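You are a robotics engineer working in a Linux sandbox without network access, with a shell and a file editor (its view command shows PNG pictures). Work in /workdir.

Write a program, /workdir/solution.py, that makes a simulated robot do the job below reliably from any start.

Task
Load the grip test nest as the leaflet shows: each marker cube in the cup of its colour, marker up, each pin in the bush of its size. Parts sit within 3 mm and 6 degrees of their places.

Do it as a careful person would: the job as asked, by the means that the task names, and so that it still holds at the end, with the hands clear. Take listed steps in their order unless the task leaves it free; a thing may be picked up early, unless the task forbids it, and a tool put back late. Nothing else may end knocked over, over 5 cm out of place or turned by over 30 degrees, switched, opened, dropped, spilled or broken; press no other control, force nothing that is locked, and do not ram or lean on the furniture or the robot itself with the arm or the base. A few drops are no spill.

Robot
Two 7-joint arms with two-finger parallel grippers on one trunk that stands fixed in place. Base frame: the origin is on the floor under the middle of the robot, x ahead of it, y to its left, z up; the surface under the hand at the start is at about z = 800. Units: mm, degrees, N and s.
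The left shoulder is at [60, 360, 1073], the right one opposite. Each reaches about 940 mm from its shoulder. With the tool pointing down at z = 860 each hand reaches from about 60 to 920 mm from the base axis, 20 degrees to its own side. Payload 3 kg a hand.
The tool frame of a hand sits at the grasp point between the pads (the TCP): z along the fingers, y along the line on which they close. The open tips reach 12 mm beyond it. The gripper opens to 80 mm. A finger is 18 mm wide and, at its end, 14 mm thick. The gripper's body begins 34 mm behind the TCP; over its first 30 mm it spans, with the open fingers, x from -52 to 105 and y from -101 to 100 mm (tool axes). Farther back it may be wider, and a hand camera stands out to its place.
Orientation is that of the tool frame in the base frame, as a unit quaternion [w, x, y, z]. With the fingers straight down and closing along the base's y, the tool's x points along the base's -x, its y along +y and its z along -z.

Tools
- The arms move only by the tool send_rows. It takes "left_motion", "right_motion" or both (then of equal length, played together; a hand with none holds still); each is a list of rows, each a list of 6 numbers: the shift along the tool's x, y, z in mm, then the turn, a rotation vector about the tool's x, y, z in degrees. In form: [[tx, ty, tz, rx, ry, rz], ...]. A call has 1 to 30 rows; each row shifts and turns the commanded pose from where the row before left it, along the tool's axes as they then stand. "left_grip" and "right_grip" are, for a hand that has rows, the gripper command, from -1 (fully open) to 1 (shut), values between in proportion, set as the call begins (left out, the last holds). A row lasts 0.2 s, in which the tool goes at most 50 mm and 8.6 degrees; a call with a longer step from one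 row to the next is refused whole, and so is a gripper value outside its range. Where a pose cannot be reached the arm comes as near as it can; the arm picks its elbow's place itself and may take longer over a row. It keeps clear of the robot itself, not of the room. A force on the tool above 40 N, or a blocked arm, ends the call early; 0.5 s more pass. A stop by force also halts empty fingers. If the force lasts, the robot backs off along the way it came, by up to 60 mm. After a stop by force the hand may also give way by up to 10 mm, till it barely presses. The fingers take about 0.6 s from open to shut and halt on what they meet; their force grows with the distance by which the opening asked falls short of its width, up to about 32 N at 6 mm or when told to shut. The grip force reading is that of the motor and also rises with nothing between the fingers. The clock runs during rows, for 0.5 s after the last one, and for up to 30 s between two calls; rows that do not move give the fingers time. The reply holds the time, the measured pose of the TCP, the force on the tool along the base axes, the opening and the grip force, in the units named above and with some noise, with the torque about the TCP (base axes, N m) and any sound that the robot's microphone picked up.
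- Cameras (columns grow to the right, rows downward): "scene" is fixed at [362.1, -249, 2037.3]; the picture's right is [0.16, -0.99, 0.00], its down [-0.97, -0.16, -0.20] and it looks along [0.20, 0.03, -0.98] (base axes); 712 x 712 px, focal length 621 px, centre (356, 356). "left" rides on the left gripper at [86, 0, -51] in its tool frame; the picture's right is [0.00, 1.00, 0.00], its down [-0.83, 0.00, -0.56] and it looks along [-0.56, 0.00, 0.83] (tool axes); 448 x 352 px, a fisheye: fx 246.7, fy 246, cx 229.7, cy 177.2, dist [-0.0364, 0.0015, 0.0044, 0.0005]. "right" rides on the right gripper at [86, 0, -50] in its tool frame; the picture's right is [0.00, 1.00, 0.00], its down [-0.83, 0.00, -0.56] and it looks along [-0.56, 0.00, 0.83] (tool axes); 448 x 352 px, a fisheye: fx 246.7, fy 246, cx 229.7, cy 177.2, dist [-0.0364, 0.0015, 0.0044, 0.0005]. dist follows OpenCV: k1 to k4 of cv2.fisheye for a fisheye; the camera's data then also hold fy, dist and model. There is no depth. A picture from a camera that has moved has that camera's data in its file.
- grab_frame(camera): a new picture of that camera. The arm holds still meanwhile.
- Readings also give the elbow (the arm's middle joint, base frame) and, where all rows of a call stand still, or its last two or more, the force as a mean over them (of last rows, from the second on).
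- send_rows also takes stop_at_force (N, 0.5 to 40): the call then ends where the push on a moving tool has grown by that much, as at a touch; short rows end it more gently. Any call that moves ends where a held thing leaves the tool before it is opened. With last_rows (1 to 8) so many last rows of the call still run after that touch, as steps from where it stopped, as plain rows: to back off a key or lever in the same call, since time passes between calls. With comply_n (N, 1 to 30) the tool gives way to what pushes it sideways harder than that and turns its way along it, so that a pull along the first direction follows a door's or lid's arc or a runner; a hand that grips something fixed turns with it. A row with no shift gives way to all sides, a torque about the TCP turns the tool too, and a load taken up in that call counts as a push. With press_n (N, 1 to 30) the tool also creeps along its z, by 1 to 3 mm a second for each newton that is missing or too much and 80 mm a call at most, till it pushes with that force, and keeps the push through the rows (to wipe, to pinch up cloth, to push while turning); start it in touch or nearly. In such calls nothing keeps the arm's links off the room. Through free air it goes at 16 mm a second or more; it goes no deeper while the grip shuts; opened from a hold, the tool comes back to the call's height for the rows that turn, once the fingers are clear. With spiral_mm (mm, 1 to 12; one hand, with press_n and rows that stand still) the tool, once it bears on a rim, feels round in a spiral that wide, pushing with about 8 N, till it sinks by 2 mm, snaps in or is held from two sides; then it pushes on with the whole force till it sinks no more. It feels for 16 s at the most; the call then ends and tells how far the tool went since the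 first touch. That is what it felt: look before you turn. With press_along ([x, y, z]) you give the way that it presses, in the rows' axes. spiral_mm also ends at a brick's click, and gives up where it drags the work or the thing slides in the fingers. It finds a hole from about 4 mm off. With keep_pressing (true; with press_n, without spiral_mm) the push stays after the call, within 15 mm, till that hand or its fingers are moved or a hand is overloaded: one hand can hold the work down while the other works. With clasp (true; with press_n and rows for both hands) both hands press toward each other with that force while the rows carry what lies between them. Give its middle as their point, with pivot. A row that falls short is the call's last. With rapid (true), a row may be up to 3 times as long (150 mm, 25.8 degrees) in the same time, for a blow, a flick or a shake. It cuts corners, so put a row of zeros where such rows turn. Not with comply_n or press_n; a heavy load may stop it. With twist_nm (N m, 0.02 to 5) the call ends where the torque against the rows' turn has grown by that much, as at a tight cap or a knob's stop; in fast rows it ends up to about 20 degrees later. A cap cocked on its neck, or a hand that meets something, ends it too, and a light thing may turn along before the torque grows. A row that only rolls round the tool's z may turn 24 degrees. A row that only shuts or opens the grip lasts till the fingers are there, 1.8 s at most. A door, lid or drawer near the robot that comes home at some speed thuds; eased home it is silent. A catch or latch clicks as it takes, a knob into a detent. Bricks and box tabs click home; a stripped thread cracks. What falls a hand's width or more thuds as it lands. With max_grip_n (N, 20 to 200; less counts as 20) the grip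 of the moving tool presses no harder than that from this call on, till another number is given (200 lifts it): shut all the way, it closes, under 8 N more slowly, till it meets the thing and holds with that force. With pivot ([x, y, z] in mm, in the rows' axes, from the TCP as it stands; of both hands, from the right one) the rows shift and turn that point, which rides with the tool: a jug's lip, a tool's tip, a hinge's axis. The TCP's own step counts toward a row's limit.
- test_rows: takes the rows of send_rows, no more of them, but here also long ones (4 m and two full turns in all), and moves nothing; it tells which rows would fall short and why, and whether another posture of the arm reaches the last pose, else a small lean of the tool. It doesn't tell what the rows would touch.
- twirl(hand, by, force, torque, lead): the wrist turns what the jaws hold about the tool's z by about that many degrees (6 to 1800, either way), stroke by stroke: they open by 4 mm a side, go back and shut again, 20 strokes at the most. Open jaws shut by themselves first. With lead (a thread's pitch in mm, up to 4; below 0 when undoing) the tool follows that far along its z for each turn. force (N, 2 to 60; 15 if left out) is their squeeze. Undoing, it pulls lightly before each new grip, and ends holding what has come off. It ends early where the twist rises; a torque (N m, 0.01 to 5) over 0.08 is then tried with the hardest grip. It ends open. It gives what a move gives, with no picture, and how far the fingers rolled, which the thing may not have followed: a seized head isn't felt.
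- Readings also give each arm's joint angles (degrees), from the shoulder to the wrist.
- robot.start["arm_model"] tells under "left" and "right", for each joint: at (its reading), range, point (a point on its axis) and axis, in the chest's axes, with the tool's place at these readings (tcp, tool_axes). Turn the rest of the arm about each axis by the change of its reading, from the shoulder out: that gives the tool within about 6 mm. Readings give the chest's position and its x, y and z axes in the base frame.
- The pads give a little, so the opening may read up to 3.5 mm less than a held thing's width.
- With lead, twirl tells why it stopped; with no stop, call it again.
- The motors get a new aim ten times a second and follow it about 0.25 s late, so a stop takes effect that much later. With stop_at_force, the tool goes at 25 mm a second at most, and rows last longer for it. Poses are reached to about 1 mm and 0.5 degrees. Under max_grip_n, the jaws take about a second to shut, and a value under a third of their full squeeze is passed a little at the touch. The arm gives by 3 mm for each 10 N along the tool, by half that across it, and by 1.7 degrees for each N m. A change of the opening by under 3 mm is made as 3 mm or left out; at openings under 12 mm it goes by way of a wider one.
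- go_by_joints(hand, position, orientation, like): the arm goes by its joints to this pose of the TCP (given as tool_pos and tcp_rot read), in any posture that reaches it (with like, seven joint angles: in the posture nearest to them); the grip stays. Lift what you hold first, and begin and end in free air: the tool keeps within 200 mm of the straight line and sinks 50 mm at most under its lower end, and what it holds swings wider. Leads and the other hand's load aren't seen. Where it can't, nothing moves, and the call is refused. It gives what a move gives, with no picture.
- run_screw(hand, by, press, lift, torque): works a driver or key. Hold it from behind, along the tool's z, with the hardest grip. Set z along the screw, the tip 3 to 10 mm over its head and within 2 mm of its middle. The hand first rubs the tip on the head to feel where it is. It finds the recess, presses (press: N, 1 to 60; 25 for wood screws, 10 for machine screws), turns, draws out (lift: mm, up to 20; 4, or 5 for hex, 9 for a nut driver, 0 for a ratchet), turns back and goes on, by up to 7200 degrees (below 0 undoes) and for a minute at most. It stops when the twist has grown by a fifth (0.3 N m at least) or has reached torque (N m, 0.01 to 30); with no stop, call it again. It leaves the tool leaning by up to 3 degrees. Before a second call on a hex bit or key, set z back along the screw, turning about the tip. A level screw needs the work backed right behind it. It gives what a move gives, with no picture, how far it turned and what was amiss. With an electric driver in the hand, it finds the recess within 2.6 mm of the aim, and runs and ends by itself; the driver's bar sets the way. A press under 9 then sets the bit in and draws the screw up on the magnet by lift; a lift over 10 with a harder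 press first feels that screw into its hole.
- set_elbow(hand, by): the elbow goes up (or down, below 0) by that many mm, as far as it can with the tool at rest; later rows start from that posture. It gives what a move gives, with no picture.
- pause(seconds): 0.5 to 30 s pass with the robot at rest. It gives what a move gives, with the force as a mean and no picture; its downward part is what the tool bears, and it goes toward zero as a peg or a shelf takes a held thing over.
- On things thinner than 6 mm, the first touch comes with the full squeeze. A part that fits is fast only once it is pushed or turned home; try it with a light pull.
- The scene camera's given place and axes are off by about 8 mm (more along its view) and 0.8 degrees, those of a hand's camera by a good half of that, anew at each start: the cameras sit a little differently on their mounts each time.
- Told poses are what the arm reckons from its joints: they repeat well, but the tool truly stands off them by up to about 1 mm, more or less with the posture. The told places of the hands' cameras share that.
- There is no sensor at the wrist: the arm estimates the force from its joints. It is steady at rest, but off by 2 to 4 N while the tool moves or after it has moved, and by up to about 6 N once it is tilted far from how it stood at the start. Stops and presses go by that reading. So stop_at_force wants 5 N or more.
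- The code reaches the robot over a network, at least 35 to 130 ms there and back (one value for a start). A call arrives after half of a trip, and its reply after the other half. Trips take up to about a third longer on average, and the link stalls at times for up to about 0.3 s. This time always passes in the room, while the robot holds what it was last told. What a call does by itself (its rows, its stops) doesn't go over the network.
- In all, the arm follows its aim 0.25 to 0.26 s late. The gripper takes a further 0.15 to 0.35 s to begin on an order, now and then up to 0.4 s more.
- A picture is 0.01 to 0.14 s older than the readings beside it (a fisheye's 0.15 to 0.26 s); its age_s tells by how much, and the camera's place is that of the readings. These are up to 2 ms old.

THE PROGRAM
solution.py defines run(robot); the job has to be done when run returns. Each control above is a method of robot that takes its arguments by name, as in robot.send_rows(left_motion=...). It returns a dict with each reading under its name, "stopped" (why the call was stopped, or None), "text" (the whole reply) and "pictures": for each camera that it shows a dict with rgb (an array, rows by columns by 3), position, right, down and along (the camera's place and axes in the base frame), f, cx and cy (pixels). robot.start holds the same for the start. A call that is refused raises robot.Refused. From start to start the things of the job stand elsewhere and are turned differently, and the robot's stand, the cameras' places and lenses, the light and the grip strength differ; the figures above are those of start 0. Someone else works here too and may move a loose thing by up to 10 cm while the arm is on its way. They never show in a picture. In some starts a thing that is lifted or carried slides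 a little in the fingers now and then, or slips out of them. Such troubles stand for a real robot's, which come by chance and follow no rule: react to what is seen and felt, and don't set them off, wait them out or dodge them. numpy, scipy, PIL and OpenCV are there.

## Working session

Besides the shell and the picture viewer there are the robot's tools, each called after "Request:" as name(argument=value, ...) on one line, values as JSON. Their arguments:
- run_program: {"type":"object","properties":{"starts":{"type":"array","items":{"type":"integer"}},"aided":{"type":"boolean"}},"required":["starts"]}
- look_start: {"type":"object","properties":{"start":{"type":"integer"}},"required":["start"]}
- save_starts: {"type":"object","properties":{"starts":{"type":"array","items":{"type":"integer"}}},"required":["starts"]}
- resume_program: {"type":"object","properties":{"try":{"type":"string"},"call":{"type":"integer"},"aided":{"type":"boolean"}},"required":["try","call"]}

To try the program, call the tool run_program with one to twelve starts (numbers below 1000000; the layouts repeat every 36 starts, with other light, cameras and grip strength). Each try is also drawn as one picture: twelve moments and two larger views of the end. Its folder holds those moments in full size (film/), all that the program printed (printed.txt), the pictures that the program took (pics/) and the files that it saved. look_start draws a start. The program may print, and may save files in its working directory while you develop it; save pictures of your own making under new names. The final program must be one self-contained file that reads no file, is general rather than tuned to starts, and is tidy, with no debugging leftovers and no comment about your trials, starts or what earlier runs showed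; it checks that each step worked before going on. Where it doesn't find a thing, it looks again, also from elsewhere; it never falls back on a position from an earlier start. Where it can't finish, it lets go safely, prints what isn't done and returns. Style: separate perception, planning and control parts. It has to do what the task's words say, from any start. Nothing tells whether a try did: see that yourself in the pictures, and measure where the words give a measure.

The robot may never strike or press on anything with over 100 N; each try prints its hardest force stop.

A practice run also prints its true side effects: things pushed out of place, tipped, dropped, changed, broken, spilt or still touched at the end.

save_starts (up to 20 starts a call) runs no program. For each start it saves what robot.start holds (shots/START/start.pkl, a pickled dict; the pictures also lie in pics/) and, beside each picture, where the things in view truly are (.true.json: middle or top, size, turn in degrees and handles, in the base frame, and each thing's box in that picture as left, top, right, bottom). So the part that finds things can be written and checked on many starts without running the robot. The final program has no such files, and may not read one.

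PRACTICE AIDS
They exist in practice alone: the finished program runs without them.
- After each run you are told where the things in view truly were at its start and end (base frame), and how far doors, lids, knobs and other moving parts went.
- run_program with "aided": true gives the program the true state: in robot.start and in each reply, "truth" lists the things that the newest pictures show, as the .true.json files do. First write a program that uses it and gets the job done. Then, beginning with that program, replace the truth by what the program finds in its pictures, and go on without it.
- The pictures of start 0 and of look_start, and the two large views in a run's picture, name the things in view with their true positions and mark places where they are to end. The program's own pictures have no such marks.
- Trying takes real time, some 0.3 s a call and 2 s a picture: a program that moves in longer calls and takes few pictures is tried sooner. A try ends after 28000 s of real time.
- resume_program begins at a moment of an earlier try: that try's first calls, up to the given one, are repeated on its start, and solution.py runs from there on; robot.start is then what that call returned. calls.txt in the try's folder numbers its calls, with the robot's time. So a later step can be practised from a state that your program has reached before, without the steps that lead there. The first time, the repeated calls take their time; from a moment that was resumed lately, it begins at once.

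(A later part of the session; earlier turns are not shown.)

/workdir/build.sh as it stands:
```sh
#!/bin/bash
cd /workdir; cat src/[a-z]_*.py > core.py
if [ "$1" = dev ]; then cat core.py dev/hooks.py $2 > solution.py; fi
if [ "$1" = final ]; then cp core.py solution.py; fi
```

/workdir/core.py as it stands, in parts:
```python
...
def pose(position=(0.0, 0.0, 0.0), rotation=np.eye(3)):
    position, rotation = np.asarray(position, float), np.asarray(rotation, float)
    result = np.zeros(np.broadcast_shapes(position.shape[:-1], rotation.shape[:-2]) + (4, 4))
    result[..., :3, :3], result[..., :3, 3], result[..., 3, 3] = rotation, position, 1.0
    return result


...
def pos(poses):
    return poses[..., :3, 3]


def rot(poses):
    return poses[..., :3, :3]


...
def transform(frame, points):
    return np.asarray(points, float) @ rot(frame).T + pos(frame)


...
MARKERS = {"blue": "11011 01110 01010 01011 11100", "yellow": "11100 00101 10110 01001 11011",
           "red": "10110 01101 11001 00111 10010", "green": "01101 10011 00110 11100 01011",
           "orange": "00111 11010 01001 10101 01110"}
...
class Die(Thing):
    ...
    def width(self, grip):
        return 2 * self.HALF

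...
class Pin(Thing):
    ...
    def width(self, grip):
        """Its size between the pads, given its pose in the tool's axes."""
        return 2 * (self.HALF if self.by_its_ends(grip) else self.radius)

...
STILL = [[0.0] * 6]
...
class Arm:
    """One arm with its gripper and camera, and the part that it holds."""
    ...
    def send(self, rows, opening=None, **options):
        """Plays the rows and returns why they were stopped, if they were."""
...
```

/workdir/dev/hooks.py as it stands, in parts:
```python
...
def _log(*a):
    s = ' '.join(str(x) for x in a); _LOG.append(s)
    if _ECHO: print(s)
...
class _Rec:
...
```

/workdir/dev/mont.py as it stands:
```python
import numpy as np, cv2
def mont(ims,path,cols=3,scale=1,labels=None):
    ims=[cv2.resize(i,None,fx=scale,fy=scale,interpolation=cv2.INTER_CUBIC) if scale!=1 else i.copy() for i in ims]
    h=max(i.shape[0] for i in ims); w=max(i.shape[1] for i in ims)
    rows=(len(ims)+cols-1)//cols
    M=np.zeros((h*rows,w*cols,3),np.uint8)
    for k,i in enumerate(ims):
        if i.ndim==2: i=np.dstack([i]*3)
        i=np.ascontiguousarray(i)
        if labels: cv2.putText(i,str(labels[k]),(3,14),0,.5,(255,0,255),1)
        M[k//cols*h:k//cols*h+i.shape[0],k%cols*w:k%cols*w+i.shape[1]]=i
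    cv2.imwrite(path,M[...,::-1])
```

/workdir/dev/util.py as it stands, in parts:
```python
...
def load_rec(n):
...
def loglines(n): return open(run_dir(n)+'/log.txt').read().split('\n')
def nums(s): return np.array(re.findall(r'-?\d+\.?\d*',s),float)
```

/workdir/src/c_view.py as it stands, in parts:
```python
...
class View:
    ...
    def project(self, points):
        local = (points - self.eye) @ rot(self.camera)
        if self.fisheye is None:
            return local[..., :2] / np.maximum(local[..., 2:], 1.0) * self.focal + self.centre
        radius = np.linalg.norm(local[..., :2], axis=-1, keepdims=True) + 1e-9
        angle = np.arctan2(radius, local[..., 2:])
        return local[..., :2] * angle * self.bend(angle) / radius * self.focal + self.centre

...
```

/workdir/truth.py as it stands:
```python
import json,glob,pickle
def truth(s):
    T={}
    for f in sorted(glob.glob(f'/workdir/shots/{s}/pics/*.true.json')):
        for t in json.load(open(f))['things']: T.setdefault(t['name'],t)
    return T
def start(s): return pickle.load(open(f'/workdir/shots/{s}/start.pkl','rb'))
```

```bash
cd /workdir/dev && cat > drops2.py <<'E'

# ---- drops at awkward places (practice only) ----
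_travel = Arm.travel
_state = {}
def _spot(rng, w, part, hand):
    u = rng.uniform
    kinds = ['nest'] * 3 + ['nestside'] * 2 + ['rack', 'rackside'] if hand == 'right' else ['rack', 'rackside', 'block', 'console']
    k = kinds[rng.integers(len(kinds))]
    if k == 'nest': p = transform(w.nest.pose, [*[(0, 55), (-30, 72), (30, 72), (-70, -25), (70, -25), (0, -90)][rng.integers(6)], 0])
    if k == 'nestside': p = transform(w.nest.pose, [rng.choice([-125, 125]), u(-100, 130), 0])
    if k == 'rack': p = transform(w.rack.pose, [u(-90, 90), u(-60, 60), 0])
    if k == 'rackside': p = transform(w.rack.pose, [u(-100, 100), rng.choice([-100, 100]), 0])
    if k == 'block': p = transform(w.block.pose, [u(-60, 60), rng.choice([-50, 50]), 0])
    if k == 'console': p = transform(w.bench.pose, [u(-820, -600), -55, 0])
    return k, p
def _faulty(self, goal, world, opening=None):
    if 'rng' not in _state: _state['rng'] = np.random.default_rng(int(self.robot.start['pictures']['scene']['rgb'][::7, ::7].sum()) + _SEED)
    rng = _state['rng']; part = self.part
    if part and _state.get(part.name, 0) < 1 and part.holder is None and rng.random() < _P.get(part.name, 0.25):
        k, p = _spot(rng, world, part, self.hand)
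        aim = pose(p * (1, 1, 0) + 870 * Z - rot(self.tool) @ pos(self.grip), rot(self.tool))
        try: _travel(self, aim, world)
        except (Slip, Blocked): raise
        except Setback: return _travel(self, goal, world, opening)
        _state[part.name] = _state.get(part.name, 0) + 1
        self.part = None; w = part.width(self.grip)
        self.send([[0, 0, 0, 0, 3, 0], [0, 0, 0, 0, -3, 0]] * 2, opening=w + 8); _log('INJECT drop', part.name, k, pos(self.tool))
        self.part = part
        return self.send(STILL * 6, opening=0.0)
    if part and part.name not in _state and rng.random() < 0.5 and part.name in MARKERS: _state[part.name] = 1
    return _travel(self, goal, world, opening)
Arm.travel = _faulty
_SEED = 0
_P = {'copper': 0.7, 'steel': 0.7, 'brass': 0.7, 'blue': 0.0, 'green': 0.4, 'orange': 0.5}
_call = _Rec.__getattr__
def _capped(s, name):
    if len(s.calls) > 1100: raise RuntimeError('too long')
    return _call(s, name)
_Rec.__getattr__ = _capped
E
cd .. && ./build.sh dev dev/drops2.py && python -c "import solution" && rm -rf __pycache__
```

```text
(no output)
```

Request:
run_program(starts=[13,2,21])

```text
start 13: the program ran to its end; ended at 997 s after 548 calls; force stops 0; side effects: none; picture: runs/013_start13/film.png
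truly, at the start (base frame, mm): grip test nest middle [623.0, -336.0, 827.0], turned -86.0 degrees; blue marker cube middle [707.0, -845.0, 819.0], turned -93.0 degrees; green marker cube middle [586.0, -73.0, 827.0], turned -83.0 degrees; orange marker cube middle [652.0, -65.0, 827.0], turned -83.0 degrees; red marker cube middle [579.0, -7.0, 827.0], turned -84.0 degrees; yellow marker cube middle [644.0, 1.0, 827.0], turned -84.0 degrees; copper pin middle [798.0, 160.0, 836.0], turned -113.0 degrees; steel pin middle [815.0, 198.0, 836.0], turned -113.0 degrees; brass pin middle [831.0, 237.0, 836.0], turned -113.0 degrees; chequered calibration board middle [555.0, 185.0, 807.0], turned -86.0 degrees; parts scale tare button middle [514.0, 335.0, 819.0], slid to -0.0 (shut 0.0, open 2.0); pin block middle [815.0, 198.0, 815.0], turned -113.0 degrees; red stop button middle [885.0, 95.0, 870.0], slid to 0.0 (shut 0.0, open 8.0); parts scale middle [600.0, 390.0, 809.0], turned -90.0 degrees; blank sheet middle [642.0, -378.0, 800.0], its own corners [[494.0, -273.0, 800.0], [494.0, -483.0, 800.0], [790.0, -483.0, 800.0], [790.0, -273.0, 800.0]], 100% lying open; cube rack middle [619.0, -69.0, 811.0], turned -83.0 degrees
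truly, at the end (base frame, mm): grip test nest middle [624.0, -336.0, 827.0], turned -85.0 degrees; blue marker cube middle [599.0, -339.0, 861.0], turned -40.0 degrees; green marker cube middle [532.0, -283.0, 831.0], turned -71.0 degrees; orange marker cube middle [542.0, -404.0, 831.0], turned -115.0 degrees; red marker cube middle [664.0, -394.0, 845.0], turned -85.0 degrees; yellow marker cube middle [653.0, -273.0, 845.0], turned -55.0 degrees; copper pin middle [721.0, -268.0, 838.0], turned -55.0 degrees; steel pin middle [726.0, -328.0, 838.0], turned 36.0 degrees; brass pin middle [731.0, -388.0, 838.0], turned -128.0 degrees
truly, parts that move: parts scale tare button slides from 0 (shut) to 2 (open) mm: -0 at the start, -0 to -0 on the way, -0 at the end; red stop button slides from 0 (shut) to 8 (open) mm: 0 at the start, 0 to 0 on the way, 0 at the end; scan button slides from 0 (shut) to 3 (open) mm: -0 at the start, -0 to -0 on the way, -0 at the end; console power switch turns from -12 (shut) to 12 (open) degrees: 12 at the start, 12 to 12 on the way, 12 at the end; clear button slides from 0 (shut) to 3 (open) mm: -0 at the start, -0 to -0 on the way, -0 at the end; calibrate button slides from 0 (shut) to 3 (open) mm: -0 at the start, -0 to -0 on the way, -0 at the end; camera dial turns from -45 (shut) to 45 (open) degrees: -45 at the start, -45 to -45 on the way, -45 at the end; clamp wheel turns from 0 (shut) to 360 (open) degrees: 350 at the start, 350 to 350 on the way, 350 at the end
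red: it slipped out of the fingers
orange: it slipped out of the fingers
orange: making room by taking out green, red
green: it slipped out of the fingers
copper: it slipped out of the fingers
steel: it slipped out of the fingers
brass: it slipped out of the fingers
All parts are in the nest.

start 2: the program ran to its end; ended at 1680 s after 896 calls; force stops 0; side effects: none; picture: runs/013_start2/film.png
truly, at the start (base frame, mm): grip test nest middle [718.0, -291.0, 827.0], turned -81.0 degrees; blue marker cube middle [807.0, -745.0, 819.0], turned -93.0 degrees; green marker cube middle [588.0, 18.0, 827.0], turned -68.0 degrees; orange marker cube middle [649.0, 43.0, 827.0], turned -68.0 degrees; red marker cube middle [563.0, 79.0, 827.0], turned -69.0 degrees; yellow marker cube middle [624.0, 104.0, 827.0], turned -69.0 degrees; copper pin middle [799.0, 250.0, 836.0], turned -82.0 degrees; steel pin middle [793.0, 292.0, 836.0], turned -82.0 degrees; brass pin middle [787.0, 333.0, 836.0], turned -82.0 degrees; blank sheet middle [742.0, -278.0, 800.0], its own corners [[593.0, -173.0, 800.0], [593.0, -383.0, 800.0], [890.0, -383.0, 800.0], [890.0, -173.0, 800.0]], 100% lying open; chequered calibration board middle [655.0, 285.0, 807.0], turned -86.0 degrees; parts scale tare button middle [614.0, 435.0, 819.0], slid to -0.0 (shut 0.0, open 2.0); cube rack middle [619.0, 31.0, 811.0], turned -68.0 degrees; pin block middle [793.0, 292.0, 815.0], turned -82.0 degrees; parts scale middle [700.0, 490.0, 809.0], turned -90.0 degrees; drop area sheet middle [737.0, -551.0, 800.0], its own corners [[588.0, -446.0, 800.0], [588.0, -656.0, 800.0], [885.0, -656.0, 800.0], [885.0, -446.0, 800.0]], 100% lying open
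truly, at the end (base frame, mm): grip test nest middle [718.0, -290.0, 827.0], turned -80.0 degrees; blue marker cube middle [692.0, -295.0, 861.0], turned -35.0 degrees; green marker cube middle [622.0, -245.0, 831.0], turned -65.0 degrees; orange marker cube middle [642.0, -364.0, 831.0], turned -110.0 degrees; red marker cube middle [764.0, -344.0, 845.0], turned -80.0 degrees; yellow marker cube middle [742.0, -223.0, 845.0], turned -50.0 degrees; copper pin middle [809.0, -213.0, 838.0], turned -50.0 degrees; steel pin middle [721.0, 330.0, 806.0], turned 4.0 degrees; brass pin middle [829.0, -332.0, 838.0], turned 113.0 degrees
truly, parts that move: parts scale tare button slides from 0 (shut) to 2 (open) mm: -0 at the start, -0 to -0 on the way, -0 at the end; calibrate button slides from 0 (shut) to 3 (open) mm: -0 at the start, -0 to -0 on the way, -0 at the end; scan button slides from 0 (shut) to 3 (open) mm: -0 at the start, -0 to -0 on the way, -0 at the end; clear button slides from 0 (shut) to 3 (open) mm: -0 at the start, -0 to -0 on the way, -0 at the end; clamp wheel turns from 0 (shut) to 360 (open) degrees: 350 at the start, 350 to 350 on the way, 350 at the end; console power switch turns from -12 (shut) to 12 (open) degrees: 12 at the start, 12 to 12 on the way, 12 at the end; red stop button slides from 0 (shut) to 8 (open) mm: 0 at the start, 0 to 0 on the way, 0 at the end; camera dial turns from -45 (shut) to 45 (open) degrees: -45 at the start, -45 to -45 on the way, -45 at the end
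red: it slipped out of the fingers
red: it slipped out of the fingers
red: it slipped out of the fingers
red: it slipped out of the fingers
copper: it slipped out of the fingers
steel: it slipped out of the fingers
steel: the fingers did not close on it squarely
steel: it slipped out of the fingers
steel: no hand can take it where it lies
steel: no hand can take it where it lies
steel: it was not found
steel: it was not found
brass: it slipped out of the fingers
brass: the fingers met something on the way down
Not done. Not in the nest: steel.

start 21: the program ran to its end; ended at 1973 s after 1101 calls; force stops 0; side effects: none; picture: runs/013_start21/film.png
truly, at the start (base frame, mm): grip test nest middle [772.0, -313.0, 827.0], turned -88.0 degrees; blue marker cube middle [807.0, -795.0, 819.0], turned -93.0 degrees; green marker cube middle [732.0, -19.0, 827.0], turned -85.0 degrees; orange marker cube middle [797.0, -12.0, 827.0], turned -85.0 degrees; red marker cube middle [725.0, 47.0, 827.0], turned -86.0 degrees; yellow marker cube middle [791.0, 53.0, 827.0], turned -86.0 degrees; copper pin middle [762.0, 186.0, 836.0], turned -104.0 degrees; steel pin middle [772.0, 226.0, 836.0], turned -104.0 degrees; brass pin middle [782.0, 267.0, 836.0], turned -104.0 degrees; parts scale tare button middle [614.0, 385.0, 819.0], slid to -0.0 (shut 0.0, open 2.0); chequered calibration board middle [655.0, 235.0, 807.0], turned -86.0 degrees; parts scale middle [700.0, 440.0, 809.0], turned -90.0 degrees; pin block middle [772.0, 226.0, 815.0], turned -104.0 degrees; blank sheet middle [742.0, -328.0, 800.0], its own corners [[593.0, -223.0, 800.0], [593.0, -433.0, 800.0], [890.0, -433.0, 800.0], [890.0, -223.0, 800.0]], 100% lying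 open; cube rack middle [764.0, -16.0, 811.0], turned -85.0 degrees; sponge middle [890.0, 450.0, 816.0]
truly, at the end (base frame, mm): grip test nest middle [767.0, -300.0, 827.0], turned -79.0 degrees; blue marker cube middle [742.0, -305.0, 861.0], turned -34.0 degrees; green marker cube middle [671.0, -257.0, 831.0], turned -64.0 degrees; orange marker cube middle [694.0, -378.0, 831.0], turned -109.0 degrees; red marker cube middle [813.0, -353.0, 845.0], turned -79.0 degrees; yellow marker cube middle [790.0, -235.0, 845.0], turned -49.0 degrees; copper pin middle [856.0, -222.0, 838.0], turned 167.0 degrees; steel pin middle [868.0, -281.0, 838.0], turned 1.0 degrees; brass pin middle [879.0, -340.0, 838.0], turned 177.0 degrees; blank sheet middle [746.0, -325.0, 800.0], its own corners [[595.0, -225.0, 800.0], [601.0, -434.0, 800.0], [898.0, -425.0, 800.0], [892.0, -215.0, 800.0]], 100% lying open; cube rack middle [764.0, -16.0, 811.0], turned -85.0 degrees; nest leaflet middle [1055.0, -385.0, 933.0], turned -90.0 degrees; console power switch middle [982.0, -40.0, 853.0], turned to 12.0 degrees (shut -12.0, open 12.0); marker pen middle [1030.0, -150.0, 809.0], turned -6.0 degrees; drop area sheet middle [737.0, -601.0, 800.0], its own corners [[589.0, -495.0, 800.0], [588.0, -705.0, 800.0], [885.0, -707.0, 800.0], [886.0, -497.0, 800.0]], 100% lying open; clear button middle [978.0, 14.0, 852.0], slid to -0.0 (shut 0.0, open 3.0)
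truly, parts that move: parts scale tare button slides from 0 (shut) to 2 (open) mm: -0 at the start, -0 to -0 on the way, -0 at the end; console power switch turns from -12 (shut) to 12 (open) degrees: 12 at the start, 12 to 12 on the way, 12 at the end; clear button slides from 0 (shut) to 3 (open) mm: -0 at the start, -0 to -0 on the way, -0 at the end; calibrate button slides from 0 (shut) to 3 (open) mm: -0 at the start, -0 to -0 on the way, -0 at the end; scan button slides from 0 (shut) to 3 (open) mm: -0 at the start, -0 to -0 on the way, -0 at the end; red stop button slides from 0 (shut) to 8 (open) mm: 0 at the start, 0 to 0 on the way, 0 at the end; camera dial turns from -45 (shut) to 45 (open) degrees: -45 at the start, -45 to -45 on the way, -45 at the end; clamp wheel turns from 0 (shut) to 360 (open) degrees: 350 at the start, 350 to 350 on the way, 350 at the end
yellow: it slipped out of the fingers
green: it slipped out of the fingers
green: it slipped out of the fingers
green: it slipped out of the fingers
copper: it slipped out of the fingers
copper: it slipped out of the fingers
copper: making room by taking out orange, green, red, yellow
red: it slipped out of the fingers
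green: it slipped out of the fingers
green: it did not come to rest at the height of its place
steel: it slipped out of the fingers
steel: it slipped out of the fingers
brass: it slipped out of the fingers
brass: it slipped out of the fingers
brass: it slipped out of the fingers
blue: it did not come to rest at the height of its place
blue: it did not come to rest at the height of its place
ost recent call last):
  File "solution.py", line 2255, in run
    try: _run(rec)
         ~~~~^^^^^
  File "solution.py", line 2200, in run
    Job(robot).run()
    ~~~~~~~~~~~~~~^^
  File "solution.py", line 2189, in run
    self.load_all()
    ~~~~~~~~~~~~~^^
  File "solution.py", line 2172, in load_all
    self.persist(self.inspect)
    ~~~~~~~~~~~~^^^^^^^^^^^^^^
  File "solution.py", line 1953, in persist
    return step()
  File "solution.py", line 2028, in inspect
    views = self.look_round(pos(world.nest.pose) + 40.0 * Z, (-40, 40), hand="right")
  File "solution.py", line 1980, in look_round
    self.arms[hand].travel(vantage, self.world, opening=80.0)
    ~~~~~~~~~~~~~~~~~~~~~~^^^^^^^^^^^^^^^^^^^^^^^^^^^^^^^^^^^
  File "solution.py", line 2290, in _faulty
    return _travel(self, goal, world, opening)
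  File "solution.py", line 1847, in travel
    return self.follow(path, 30.0 if self.part else 45.0, opening)
           ~~~~~~~~~~~^^^^^^^^^^^^^^^^^^^^^^^^^^^^^^^^^^^^^^^^^^^^
  File "solution.py", line 1821, in follow
    stopped = self.send(rows, opening, **options)
  File "solution.py", line 1808, in send
    reply = self.call("send_rows", **options)
  File "solution.py", line 1792, in call
    return getattr(self.robot, control)(**arguments)
           ~~~~~~~^^^^^^^^^^^^^^^^^^^^^
  File "solution.py", line 2296, in _capped
    if len(s.calls) > 1100: raise RuntimeError('too long')
                            ^^^^^^^^^^^^^^^^^^^^^^^^^^^^^^
RuntimeError: too long
```

```bash
cd /workdir && python dev/summary.py 013 | cut -c1-260; echo; grep -E "INJECT|DISCOVER|SETBACK|PLAN|PLACE" runs/013_start2/log.txt | sed -E 's/\s+/ /g' | awk '/steel/||f{f=1;print}' | grep -v "3 False" | head -32 | cut -c1-130
```

```text
/013_start13 maxF 9 press 1 spirals 0 nest [] | scene d {'nest': [1.0, -1.0, 0.0], 'rack': [-0.0, -0.0, 0.0], 'pin b': [0.0, 0.0, 0.0]}
s/013_start2 maxF 10 press 1 spirals 0 nest [] | scene d {'nest': [-0.0, -1.0, -0.0], 'rack': [0.0, 0.0, -0.0], 'pin b': [-0.0, -1.0, -1.0]}
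       held brass [-12.97 -0.23 -2.34] d [-8.92 -0.23 -9.2 0.08 0. -0.06] m0.50 n6 0.9s
       held brass [ 2.94 -0.37 9.19] d [12.52 -0.37 -5.26 -0.24 0.01 -0.58] m0.56 n24 1.0s
/013_start21 maxF 11 press 5 spirals 1 nest ['#354 [ 7.6 -7.5  7.9]', '#966 [-18.3  16.4   1.2]'] | scene d {'nest': [-5.0, 13.0, 10.0], 'rack': [-0.0, -0.0, 0.0], 'pin b': [-0.0, -1.0, 0.0]}
       held brass [-0.62 0.27 14.96] d [-5.03 0.09 2. -0.07 0. 0.03] m0.54 n23 0.6s
       held brass [ 4.55 0.17 12.86] d [ 5.17 -0.11 -2.1 0.05 0. -0.02] m0.80 n34 1.1s
       held brass [-2.47 0.3 15.71] d [-7.02 0.14 2.85 0. -0. -0. ] m0.56 n24 1.0s
       held brass [ 4.47 0.17 12.92] d [ 6.94 -0.13 -2.79 0.03 0. -0.01] m0.80 n34 0.6s
       held brass [-2.69 0.28 15.74] d [-7.16 0.11 2.83 -0.06 -0. 0.02] m0.56 n24 1.0s
       held brass [ 4.48 0.18 12.87] d [ 7.16 -0.1 -2.87 0.05 0. -0.02] m0.80 n34 0.6s
       held brass [-2.36 0.31 15.57] d [-6.83 0.13 2.69 -0.06 -0. 0.02] m0.56 n24 0.8s
       held brass [ 4.11 0.21 16.69] d [ 4.48 -0.02 -1.81 0.03 0. -0.01] m0.52 n19 0.7s
       held brass [-0.34 0.2 18.45] d [-4.45 -0. 1.77 -0.01 -0. 0. ] m0.82 n27 0.8s
       held brass [-4.8 0.28 17.03] d [-4.46 0.08 -1.42 -0.05 -0. 0.02] m0.57 n24 1.0s
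       held brass [-3.88 0.28 16.86] d [-1.72 0.05 -3.72 0.01 -0. -0. ] m0.59 n25 0.6s
       held brass [ 3.08 0.22 17.94] d [ 4.58 0.01 -1.81 0.08 0. -0.03] m0.53 n19 0.9s
       held brass [-1.47 0.22 19.74] d [-4.54 0. 1.8 0. -0. -0. ] m0.82 n27 0.6s

PLAN steel left seat=False cost 10.5 open 25 0.3s
PLACE steel seat=False cost 10.1 [ 460. -100. 830.] y-105.0 t0.0
SETBACK it slipped out of the fingers
 DISCOVER steel [653.2 184.26 818. ] 3 True [660.27 195.88 806.24] y-44.4 t89.9 m0.77 None 13.4s
PLAN steel left seat=False cost 24.6 open 25 0.3s
SETBACK the fingers did not close on it squarely
 DISCOVER steel [712.23 178.59 818. ] 3 True [716.86 194.87 807.99] y124.2 t89.9 m0.69 None 11.0s
PLAN steel left seat=False cost 30.5 open 25 0.3s
PLACE steel seat=False cost 27.7 [ 460. -100. 806.5] y130.0 t90.0
INJECT drop steel block [730. 293. 891.2]
SETBACK it slipped out of the fingers
 DISCOVER steel [689.2 308.8 818. ] 3 True [700.41 327.53 810.07] y-178.3 t94.5 m0.52 None 8.8s
PLAN steel none 0.9s
 DISCOVER steel [700.41 327.53 818. ] 3 True [702.99 329.37 806.09] y-176.6 t90.0 m0.62 None 7.4s
PLAN steel none 0.7s
PLAN steel none 0.7s
PLAN steel none 0.8s
PLAN steel none 0.8s
PLAN steel none 0.6s
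PLAN steel none 0.6s
PLAN steel none 0.7s
PLAN steel none 0.7s
 DISCOVER steel [702.99 329.37 818. ] 3 True [701.53 325.73 810.14] y5.4 t90.0 m0.49 None 10.7s
PLAN steel none 1.1s
 DISCOVER steel [689.9 308.53 818. ] 3 True [702.96 329.43 806.22] y5.2 t90.0 m0.69 None 10.1s
PLAN steel none 1.0s
PLAN steel none 0.9s
PLAN steel none 0.9s
PLAN steel none 0.9s
PLAN steel none 0.9s
PLAN steel none 1.1s
PLAN steel none 1.1s
```

```bash
cd /workdir/dev && export OMP_NUM_THREADS=1 OPENBLAS_NUM_THREADS=1 && grep -nE -B7 "DISCOVER steel.*True" ../runs/013_start2/log.txt | grep -E "pic|DISC" | cut -c1-60 | tr '\n' ' ' | sed -E 's/\s+/ /g'; cat > x.py <<'E'
from util import *
import re
V,M=load_rec((13,2)); L=loglines((13,2)); pics=[]; sets=[]
for l in L:
    m=re.match(r'#(\d+) pic',l)
    if m: pics.append(int(m.group(1)))
    m=re.match(r'\s+DISCOVER steel \[.*?\] 3 True \[(.*?)\] y(\S+)',l)
    if m: sets.append((pics[-3:],nums(m.group(1))))
def crop(v,p,r,k):
    c=v.project(np.array(p,float)).round().astype(int); im=np.pad(v.rgb,((r,r),(r,r),(0,0)))[c[1]:c[1]+2*r,c[0]:c[0]+2*r]
    return cv2.resize(im,None,fx=k,fy=k,interpolation=cv2.INTER_CUBIC)
mont([crop(V[k],p,75,2.4) for s,p in (sets[0],sets[3]) for k in s],'../v/a.png',3)
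E
timeout 200 python x.py
```

```text
540-#397 pic left 542-#400 pic left 544-#403 pic left 546: DISCOVER steel [653.2 184.26 818. ] 3 True [660.27 566-#418 pic left 568-#421 pic left 570-#424 pic left 572: DISCOVER steel [712.23 178.59 818. ] 3 True [716.86 596-#442 pic left 598-#445 pic left 600-#448 pic left 601: DISCOVER steel [689.2 308.8 818. ] 3 True [700.41 327 620-#464 pic left 622-#467 pic left 624-#470 pic left 626: DISCOVER steel [700.41 327.53 818. ] 3 True [702.99 665-#496 pic left 667-#499 pic left 669-#502 pic left 671: DISCOVER steel [702.99 329.37 818. ] 3 True [701.53 688- DISCOVER steel [793.49 293.01 818. ] 3 False None 1 690-#518 pic left 692-#521 pic left 694-#524 pic left 695: DISCOVER steel [689.9 308.53 818. ] 3 True [702.96 718-#532 pic left 720-#535 pic left 722-#538 pic left 724: DISCOVER steel [620.47 102.9 818. ] 3 True [628.09 
```

View /workdir/v/a.png

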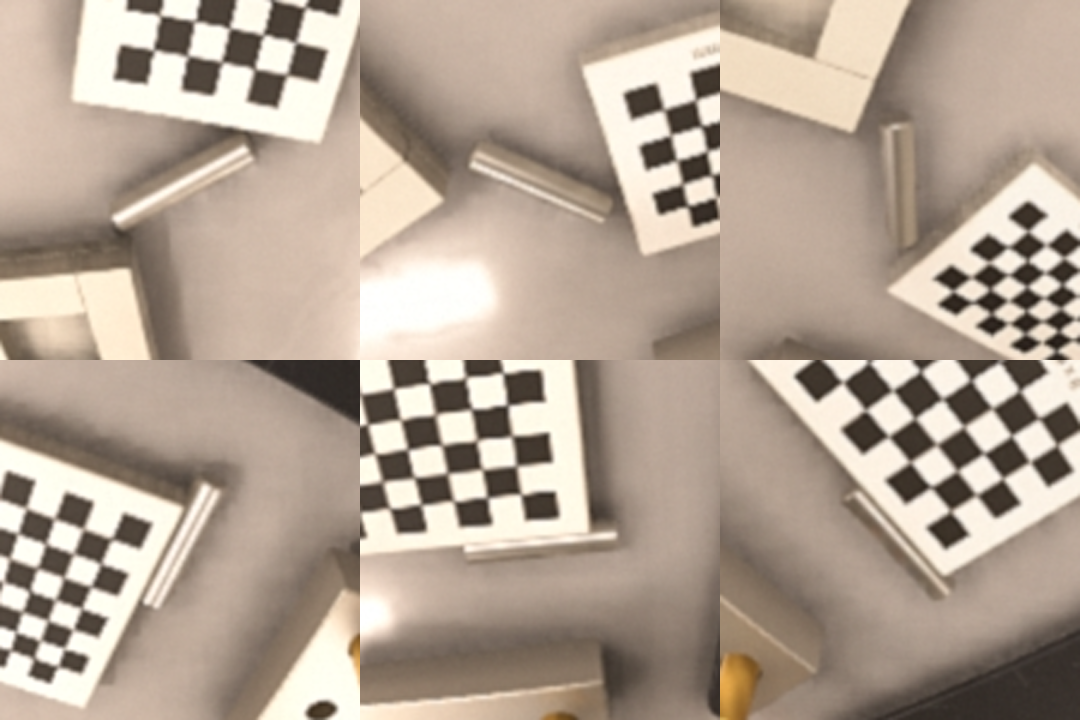

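```bash
cd /workdir/dev && export OMP_NUM_THREADS=1 OPENBLAS_NUM_THREADS=1 && python - <<'E'
from truth_ import *
E
python - <<'E'
import sys; sys.path.insert(0,'/workdir')
from truth import truth
import numpy as np
A={}
for s in range(36):
    T=truth(s); b=np.array(T['blue marker cube']['centre'])
    for n,t in T.items():
        if 'size' in t and not any(k in n for k in ('cube',' pin','nest','block','sheet')) or 'leaflet' in n: A.setdefault(n,[]).append(np.r_[np.array(t['centre'])-b*(1,1,0),t['size'],t.get('yaw',0)])
for n,a in A.items(): a=np.array(a); print(n,len(a),np.median(a,0).round(1),np.ptp(a[:,:2],axis=0).round())
E
f=../runs/013_start21/log.txt; n=$(grep -n "^#354 " $f | cut -d: -f1); sed -n "$((n-32)),$((n+2))p" $f | grep -vE "sight (bench|rack|pin)|pic" | sed -E 's/\s+/ /g; s/q \[[^]]*\]//' | cut -c1-125
```

```text
chequered calibration board 35 [-152. 1030.  807.  120.   90.   15.  -86.] [0. 0.]
parts scale 35 [-107. 1235.  809.  170.  220.   18.  -90.] [0. 0.]
nest leaflet 1 [204. 408. 933. 420. 193. 265. -90.] [0. 0.]
#325 553s l 10 [561.2, -0.3, 843.7] [-39.8 0.2 -0.4] w 20.5 F [0.1, 0.2, 0.8]  ['stop_at_force'] stopped in row 8 (left hand)
#326 555s l 4 [560.4, 0.2, 843.8] [-39.8 0.2 -0.4] w 32.7 F [0.5, -0.2, 0.9]  ['left_grip'] 
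#327 557s l 7 [560.5, 0.2, 908.4] [-39.8 0.2 -0.4] w 32.7 F [-0.6, 0.5, -0.7]  
PLAN copper right seat=True cost 1.4 open 33 0.7s
#329 562s l 19 [321.5, 621.1, 1119.5] [29.5 -0.1 -0.1] w 32.7 F [0.0, 0.6, 0.9]  
#330 563s l 0 [319.7, 619.6, 1120.1] [30.1 -0.1 0. ] w 32.7 F [-0.7, 0.1, 0.2]  ['hand', 'position', 'orientation', 'like'] 
#332 568s r 19 [559.6, 0.3, 919.0] [ 35.1 -11.8 -0.1] w 32.9 F [2.7, 0.3, -0.9]  ['right_grip'] 
 sight copper 1 [560.56 0.19 829.77] y-174.7 t0.1 m0.79 n56 d [ 0.56 0.19 -0.23 0.04 -0.11 -0. ] 0.0s
#334 570s r 6 [561.5, -0.3, 872.1] [ 35.6 -11.9 0.3] w 32.9 F [1.1, 0.4, -2.9]  
#335 572s r 10 [560.3, 0.6, 844.4] [ 35.6 -11.9 0.3] w 32.9 F [1.9, 0.9, -0.7]  ['stop_at_force'] 
#336 574s r 6 [560.3, 0.7, 844.3] [ 35.6 -11.9 0.3] w 20.8 F [1.5, 1.1, -1.1]  ['right_grip'] 
#337 576s r 5 [560.4, 0.6, 880.1] [ 35.6 -11.9 0.3] w 20.8 F [1.6, 1.9, -3.1]  
PLACE copper seat=True cost 0.5 [ 874.03 -251.19 837.53] y151.1 t0.1
#339 581s r 19 [844.5, -343.0, 949.4] [ 35.6 -11.9 0.2] w 20.8 F [3.1, 0.0, -2.9]  
#340 582s r 4 [844.8, -342.4, 950.1] [ 35.5 -12.3 0.2] w 28.6 F [2.8, 0.7, -1.8]  ['right_grip'] 
INJECT drop copper nest [ 844.8 -342.4 950.1]
#341 584s r 6 [844.8, -342.7, 949.2] [ 35.5 -12.3 0.2] w 0.0 F [2.8, 1.6, -2.1]  ['right_grip'] 
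SETBACK it slipped out of the fingers
#343 588s r 17 [320.8, -620.2, 1122.9] [-30. 0.3 0.1] w 0.0 F [0.7, 1.1, -2.3]  
#344 590s r 0 [319.9, -619.9, 1119.6] [-29.9 0.3 0.2] w 0.0 F [1.4, 2.6, -1.4]  ['hand', 'position', 'orientation', 'like'] 
 sight nest 1 [ 779.65 -321.82 800. ] y-80.9 t0.0 m0.90 n187 d [ 6.93 -8.66 0.36 -0.02 -0.08 8.03] 0.1s
 LEADS [[879.0, -343.0], [802.0, -375.0], [915.0, -324.0], [813.0, -252.0], [845.0, -343.0], [871.0, -246.0], [706.0, -415.0]
#347 594s r 18 [844.2, -283.2, 949.3] [-58.9 -12.2 -0.3] w 79.4 F [1.7, 1.2, -2.4]  ['right_grip'] 
#350 597s r 11 [836.6, -343.9, 957.6] [ 1.1 0.3 -0.1] w 79.4 F [0.5, 1.1, -1.7]  ['right_grip'] 
#353 600s r 11 [844.9, -405.6, 946.1] [ 61.3 -12.2 0.6] w 79.4 F [1.7, 1.1, -3.3]  ['right_grip'] 
 sight nest 3 [ 780.35 -320.67 800.08] y-81.0 t0.0 m0.83 n441 d [ 0.7 1.14 0.08 0. 0. -0.16] 0.3s
 DISCOVER copper [ 879.15 -343.19 818. ] 3 True [ 892.61 -333.04 818.98] y121.3 t90.1 m0.83 None 4.2sTraceback (most recent call last):
  File "<stdin>", line 1, in <module>
ModuleNotFoundError: No module named 'truth_'
```

```bash
cd /workdir/dev; f=../runs/013_start21/log.txt; n=$(grep -n "^#966 " $f | cut -d: -f1); sed -n "$((n-22)),$((n+6))p" $f | grep -vE "sight (bench|rack|pin)" | sed -E 's/\s+/ /g; s/q \[[^]]*\]//' | cut -c1-125; echo ....; n=$(grep -n "CHECK blue lost" $f | head -1 | cut -d: -f1); sed -n "$((n-4)),\$p" $f | grep -E "CHECK|sight (blue|nest)|DISC|SETB|held|PLA" | sed -E 's/\s+/ /g' | cut -c1-125 | grep -v "sight nest 2" | head -32
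```

```text
chest position: [0.1, 0.1, 1073.1]
chest axes: [[1.0, 0.0, 0.0], [0.0, 1.0, 0.0], [0.0, 0.0, 1.0]]
stopped in row 3 (right hand): it sank and bears again, or is held from two sides; the commanded pose is now the measured one
#951 1668s r 4 [885.1, -364.7, 851.4] [ 9.2 -23.3 0.5] w 28.6 F [1.2, -0.2, -0.8]  ['right_grip'] 
#952 1670s r 7 [885.4, -364.4, 916.6] [ 9.2 -23.3 0.5] w 28.6 F [2.3, 1.7, -1.3]  
#953 pic right
 sight nest 1 none 0.8s
 sight brass 1 [ 886.28 -364.46 838. ] y-66.1 t180.0 m0.69 n35 d [-6.39 -1.79 -0.02 -0. 0. -0. ] 0.0s
 CHECK brass lost
#955 1675s r 18 [319.9, -618.8, 1121.4] [-29.9 0.1 0.1] w 28.6 F [2.0, 1.6, -1.7]  
#956 1677s r 0 [320.2, -620.1, 1120.4] [-29.8 0.1 0.1] w 28.6 F [1.4, 1.1, -0.4]  ['hand', 'position', 'orientation', 'like']
#957 pic scene
 sight nest 1 [ 762.21 -304.73 801.57] y-79.3 t1.7 m0.88 n140 d [-19.99 14.46 1.56 0.15 1.72 1.78] 2.6s
 LEADS [[877.0, -312.0], [832.0, -388.0], [798.0, -345.0], [868.0, -241.0], [908.0, -353.0], [886.0, -364.0], [875.0, -345.0]
#959 1684s r 18 [839.4, -254.2, 947.4] [-57. -12.1 -0.4] w 79.9 F [2.9, 0.6, -1.4]  ['right_grip'] 
#960 pic right
#962 1687s r 11 [834.4, -314.6, 958.5] [ 3.4 0.3 -0. ] w 79.9 F [1.2, 1.0, 0.5]  ['right_grip'] 
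#963 pic right
#965 1690s r 11 [846.2, -374.5, 945.4] [ 63.4 -11.9 0.4] w 79.9 F [1.5, 0.2, -1.6]  ['right_grip'] 
#966 pic right
 sight nest 3 [ 763.89 -302.78 800.04] y-79.9 t0.0 m0.88 n326 d [ 1.68 1.95 -1.53 -0.14 -1.72 -0.57] 0.5s
 DISCOVER brass [ 876.91 -311.68 818. ] 3 False None 12.1s
#968 1707s r 20 [810.9, -351.1, 958.1] [-62.1 0.1 0.2] w 79.9 F [1.0, -0.3, -2.1]  ['right_grip'] 
#969 pic right
#971 1710s r 11 [789.5, -387.0, 957.4] [-1.8 0.2 -0.2] w 79.9 F [2.8, 1.4, -1.0]  ['right_grip'] 
#972 pic right
....
 sight blue 2 none 0.1s
 CHECK blue lost
 CHECK yellow [0.97 0.56]
 CHECK red [1.64 0.4 ]
 CHECK green [1.54 1.65]
 CHECK orange [1.13 1.67]
 CHECK copper [0.48 0. ]
 CHECK steel [0.18 0. ]
 CHECK brass [0.9 0. ]
 sight nest 1 [ 763.08 -304.48 800. ] y-79.7 t0.0 m0.70 n122 d [-0.01 -0.66 -0.06 0. -0. 0.09] 1.6s
 sight nest 1 [ 763.07 -304.45 800. ] y-79.7 t0.0 m0.72 n125 d [-0.02 -0.63 -0.06 0. -0. 0.07] 0.1s
 sight nest 3 [ 764.31 -302.92 799.99] y-79.8 t0.0 m0.70 n337 d [ 1.22 0.9 -0.07 0. 0. -0.04] 3.2s
 DISCOVER blue [ 798.35 -345.2 818. ] 3 True [ 736.21 -307.64 872.72] y-77.4 t64.2 m0.87 None 3.7s
PLAN blue right seat=True cost 7.3 open 50 0.2s
 sight blue 1 [ 735.69 -308.39 872.53] y-76.5 t64.2 m0.48 n31 d [-0.52 -0.75 -0.19 0.01 -0. 0.85] 0.1s
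PLACE blue seat=True cost 2.4 [ 739.21 -307.42 860.99] y-34.8 t0.0
 held blue [-2.44 0.41 13.09] d [-1.25 0.41 -1.11 -0.34 -0.7 0.24] m0.81 n25 0.5s
 sight nest 1 [ 763.04 -303.14 799.96] y-79.9 t0.4 m0.77 n78 d [-1.27 -0.22 -0.03 0.16 0.37 -0.06] 0.1s
 held blue [-2.58 0.35 13.46] d [-0.14 -0.06 0.37 0.03 -1.39 0.04] m0.81 n25 0.8s
 sight nest 1 [ 763.23 -303.75 800.18] y-79.8 t0.2 m0.80 n54 d [ 0.19 -0.61 0.22 -0.17 -0.13 0.12] 0.1s
SETBACK it did not come to rest at the height of its place
PLACE blue seat=True cost 10.9 [ 738.39 -308.26 861.28] y-34.8 t0.2
 held blue [-2.8 0.36 13.07] d [-0.21 0.01 -0.39 -0.04 -0.31 0.04] m0.81 n25 0.7s
 sight nest 1 [ 764.53 -302.38 799.91] y-79.7 t0.3 m0.79 n82 d [ 1.3 1.37 -0.26 0.07 0.01 0.09] 0.1s
 held blue [-2.82 0.34 13.25] d [-0.03 -0.02 0.18 0.08 -0.73 -0.05] m0.81 n25 0.7s
 sight nest 1 [ 764.74 -302.53 800.14] y-79.7 t0.2 m0.77 n56 d [ 0.21 -0.15 0.22 -0.06 -0.06 0.02] 0.1s
SETBACK it did not come to rest at the height of its place
PLACE blue seat=False cost 11.7 [ 520. -340. 819.] y-40.2 t0.0
 held blue [-2.72 0.34 12.88] d [ 0.11 0. -0.36 -0.07 0.43 0.03] m0.81 n25 0.6s
PLAN blue right seat=True cost 1.0 open 50 0.3s
 sight blue 1 [ 521.09 -340.63 818.79] y-41.4 t0.2 m0.94 n87 d [ 1.09 -0.63 -0.21 -0.17 0.01 -1.16] 0.1s
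PLACE blue seat=True cost 0.7 [ 739.86 -307.11 861.22] y-34.7 t0.2
```

```bash
cd /workdir/dev; export OMP_NUM_THREADS=1 OPENBLAS_NUM_THREADS=1; f=../runs/013_start21/log.txt; n=$(grep -n "DISCOVER brass.*True" $f | sed -n 3p | cut -d: -f1); m=$(grep -n "^#951 " $f | cut -d: -f1); sed -n "$((n)),$((m))p" $f | grep -E "^#[0-9]+ (pic|[0-9]+s r)|held|PLA|DISC|sight brass" | sed -E 's/\s+/ /g; s/q \[[^]]*\]//; s/F \[[^]]*\]//' | cut -c1-105 | awk 'NR<=30 || NR>=58'
```

```text
 DISCOVER brass [581.92 2.83 818. ] 3 True [583.02 11.54 809.16] y171.9 t90.0 m0.96 None 1.2s
PLAN brass right seat=False cost 18.3 open 29 0.4s
#875 1533s r 19 [581.2, -1.4, 919.3] [ 82.1 -21.9 -0. ] w 28.9   ['right_grip'] 
#876 pic right
 sight brass 1 [582.73 12.33 808. ] y170.9 t90.1 m0.78 n56 d [-0.29 0.8 -1.16 -0.14 0.02 -0.94] 0.1s
#877 1535s r 7 [580.8, -2.5, 847.2] [ 80.5 -22. -0.1] w 28.9   
#878 1537s r 10 [581.2, -1.5, 818.2] [ 80.5 -22. -0.1] w 28.9   ['stop_at_force'] 
#879 1540s r 6 [580.3, -0.8, 818.0] [ 80.5 -22. -0.1] w 16.2   ['right_grip'] 
#880 1541s r 5 [580.8, -1.2, 854.0] [ 80.5 -21.8 -0.1] w 16.2   
PLACE brass seat=False cost 12.4 [560. -60. 830.] y-44.6 t180.0
#882 1548s r 30 [556.3, -66.1, 911.0] [-111.1 64.6 -0.4] w 16.2   
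#883 1549s r 3 [555.2, -68.9, 911.4] [-120.3 68.3 0.6] w 16.2   
#884 pic right
 held brass [-9.45 0.16 13.7 ] d [-0.2 0.16 -0.5 0.09 -0. 0.23] m0.69 n27 0.7s
#885 1554s r 15 [554.9, -67.9, 853.0] [-118.4 68. -2. ] w 16.2   ['stop_at_force'] 
#886 1556s r 10 [555.6, -67.7, 843.5] [-118.4 68.1 -1.9] w 16.2   ['stop_at_force'] stopped in row 8 (rig
#887 1558s r 4 [555.6, -67.7, 843.5] [-118.5 68.1 -1.8] w 29.2   ['right_grip'] 
#888 1560s r 7 [555.2, -67.8, 908.7] [-118.4 68.1 -1.9] w 29.2   
PLAN brass right seat=True cost 2.5 open 29 0.7s
#890 1566s r 27 [560.4, -59.8, 920.4] [ 30.4 -21.6 -0.5] w 29.2   ['right_grip'] 
#891 pic right
 sight brass 1 [561.14 -60.62 829.35] y-44.6 t179.9 m0.78 n57 d [ 1.14 -0.62 -0.65 0.06 -0.1 0. ] 0.1s
#892 1568s r 6 [561.4, -60.4, 871.5] [ 30.7 -22. 0.7] w 29.2   
#893 1571s r 10 [560.7, -61.0, 843.7] [ 30.7 -21.9 0.7] w 29.2   ['stop_at_force'] 
#894 1573s r 6 [560.8, -61.1, 843.9] [ 30.7 -22. 0.5] w 16.5   ['right_grip'] 
#895 1574s r 5 [560.2, -61.0, 880.0] [ 30.7 -21.9 0.7] w 16.5   
PLACE brass seat=True cost 1.1 [ 892.39 -363.11 838.02] y-66.2 t180.0
#897 1579s r 19 [891.4, -363.2, 939.6] [ 8.8 -22. -0.3] w 16.5   
#898 pic right
 held brass [ 4.41 0.18 12.96] d [-0.18 0.18 0.04 -0.04 0. 0.02] m0.80 n34 1.1s
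 held brass [-0.37 0.23 18.49] d [ 1.99 -0.09 2.93 -0.05 -0. 0.02] m0.82 n27 0.8s
#919 1614s r 14 [885.1, -364.8, 884.7] [ 8.8 -22. 0.4] w 16.5   ['stop_at_force'] 
#920 pic right
 held brass [ 4.11 0.21 16.69] d [ 4.48 -0.02 -1.81 0.03 0. -0.01] m0.52 n19 0.7s
PLACE brass seat=True cost 0.8 [ 893.04 -362.2 838.01] y-66.0 t180.0
#922 1617s r 5 [890.8, -362.2, 945.0] [ 8.8 -21.8 0.1] w 16.5   
#923 pic right
 held brass [-0.34 0.2 18.45] d [-4.45 -0. 1.77 -0.01 -0. 0. ] m0.82 n27 0.8s
#924 1621s r 15 [885.5, -363.2, 885.1] [ 8.8 -21.8 0.1] w 16.5   ['stop_at_force'] 
#925 pic right
 held brass [-4.8 0.28 17.03] d [-4.46 0.08 -1.42 -0.05 -0. 0.02] m0.57 n24 1.0s
PLACE brass seat=True cost 0.9 [ 893.37 -362.21 838.02] y-65.9 t180.0
#927 1624s r 5 [882.3, -364.3, 941.2] [ 9.3 -22. 0.2] w 16.5   
#928 pic right
 held brass [-2.05 0.24 20.48] d [ 2.74 -0.04 3.45 -0.01 0. 0.01] m0.82 n27 0.7s
#929 1628s r 14 [882.8, -364.4, 886.6] [ 8.9 -22.3 0.5] w 16.5   ['stop_at_force'] 
#930 pic right
 held brass [-4.96 0.3 17.25] d [-2.91 0.06 -3.23 0.03 -0. -0.01] m0.56 n24 0.9s
PLACE brass seat=True cost 0.9 [ 892.58 -362.48 838.02] y-66.1 t180.0
#932 1631s r 5 [881.2, -364.2, 941.5] [ 8.7 -22.1 0.1] w 16.5   
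#933 pic right
 held brass [-2.16 0.24 20.58] d [ 2.81 -0.06 3.33 0. 0. -0. ] m0.82 n27 0.7s
#934 1636s r 14 [882.3, -365.1, 887.3] [ 8.7 -22.1 0.1] w 16.5   ['stop_at_force'] 
#935 pic right
 held brass [-3.88 0.28 16.86] d [-1.72 0.05 -3.72 0.01 -0. -0. ] m0.59 n25 0.6s
PLACE brass seat=True cost 0.9 [ 892.93 -362.22 838.03] y-66.0 t180.0
#937 1638s r 5 [883.3, -363.4, 941.5] [ 9.3 -21.7 0.3] w 16.5   
#938 pic right
 held brass [-1.5 0.21 19.75] d [ 2.38 -0.07 2.89 -0.04 0. 0.02] m0.82 n27 1.0s
#939 1643s r 14 [883.7, -364.5, 885.7] [ 8.8 -21.7 0.2] w 16.5   ['stop_at_force'] 
#940 pic right
 held brass [ 3.08 0.22 17.94] d [ 4.58 0.01 -1.81 0.08 0. -0.03] m0.53 n19 0.9s
PLACE brass seat=True cost 0.8 [ 892.45 -362.66 838.01] y-66.1 t180.0
#942 1645s r 5 [888.6, -363.9, 944.7] [ 8.7 -21.8 0.2] w 16.5   
#943 pic right
 held brass [-1.47 0.22 19.74] d [-4.54 0. 1.8 0. -0. -0. ] m0.82 n27 0.6s
#944 1650s r 15 [883.9, -364.7, 886.5] [ 8.7 -22.2 0.2] w 16.5   ['stop_at_force'] 
#945 pic right
 held brass [-3.21 0.27 16.59] d [-1.74 0.05 -3.15 -0.03 -0. 0.01] m0.59 n25 0.5s
#946 1652s r 3 [883.9, -364.6, 885.1] [ 8.8 -22.2 0.2] w 16.5   
#947 1653s r 3 [883.2, -364.2, 883.3] [ 8.8 -22.2 0.2] w 16.5   
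#948 1655s r 20 [883.6, -364.0, 874.4] [ 8.8 -22.2 0.2] w 16.5   ['stop_at_force'] stopped in row 9 (righ
#949 1659s r 15 [884.2, -362.6, 874.0] [ 8.8 -22.4 0.1] w 16.5   ['press_n', 'press_along'] 
#950 1666s r 3 [884.9, -364.5, 852.0] [ 9.2 -23.3 0.5] w 16.5   ['press_n', 'press_along', 'spiral_mm'] s
stopped in row 3 (right hand): it sank and bears again, or is held from two sides; the commanded pose is 
#951 1668s r 4 [885.1, -364.7, 851.4] [ 9.2 -23.3 0.5] w 28.6   ['right_grip'] 
```

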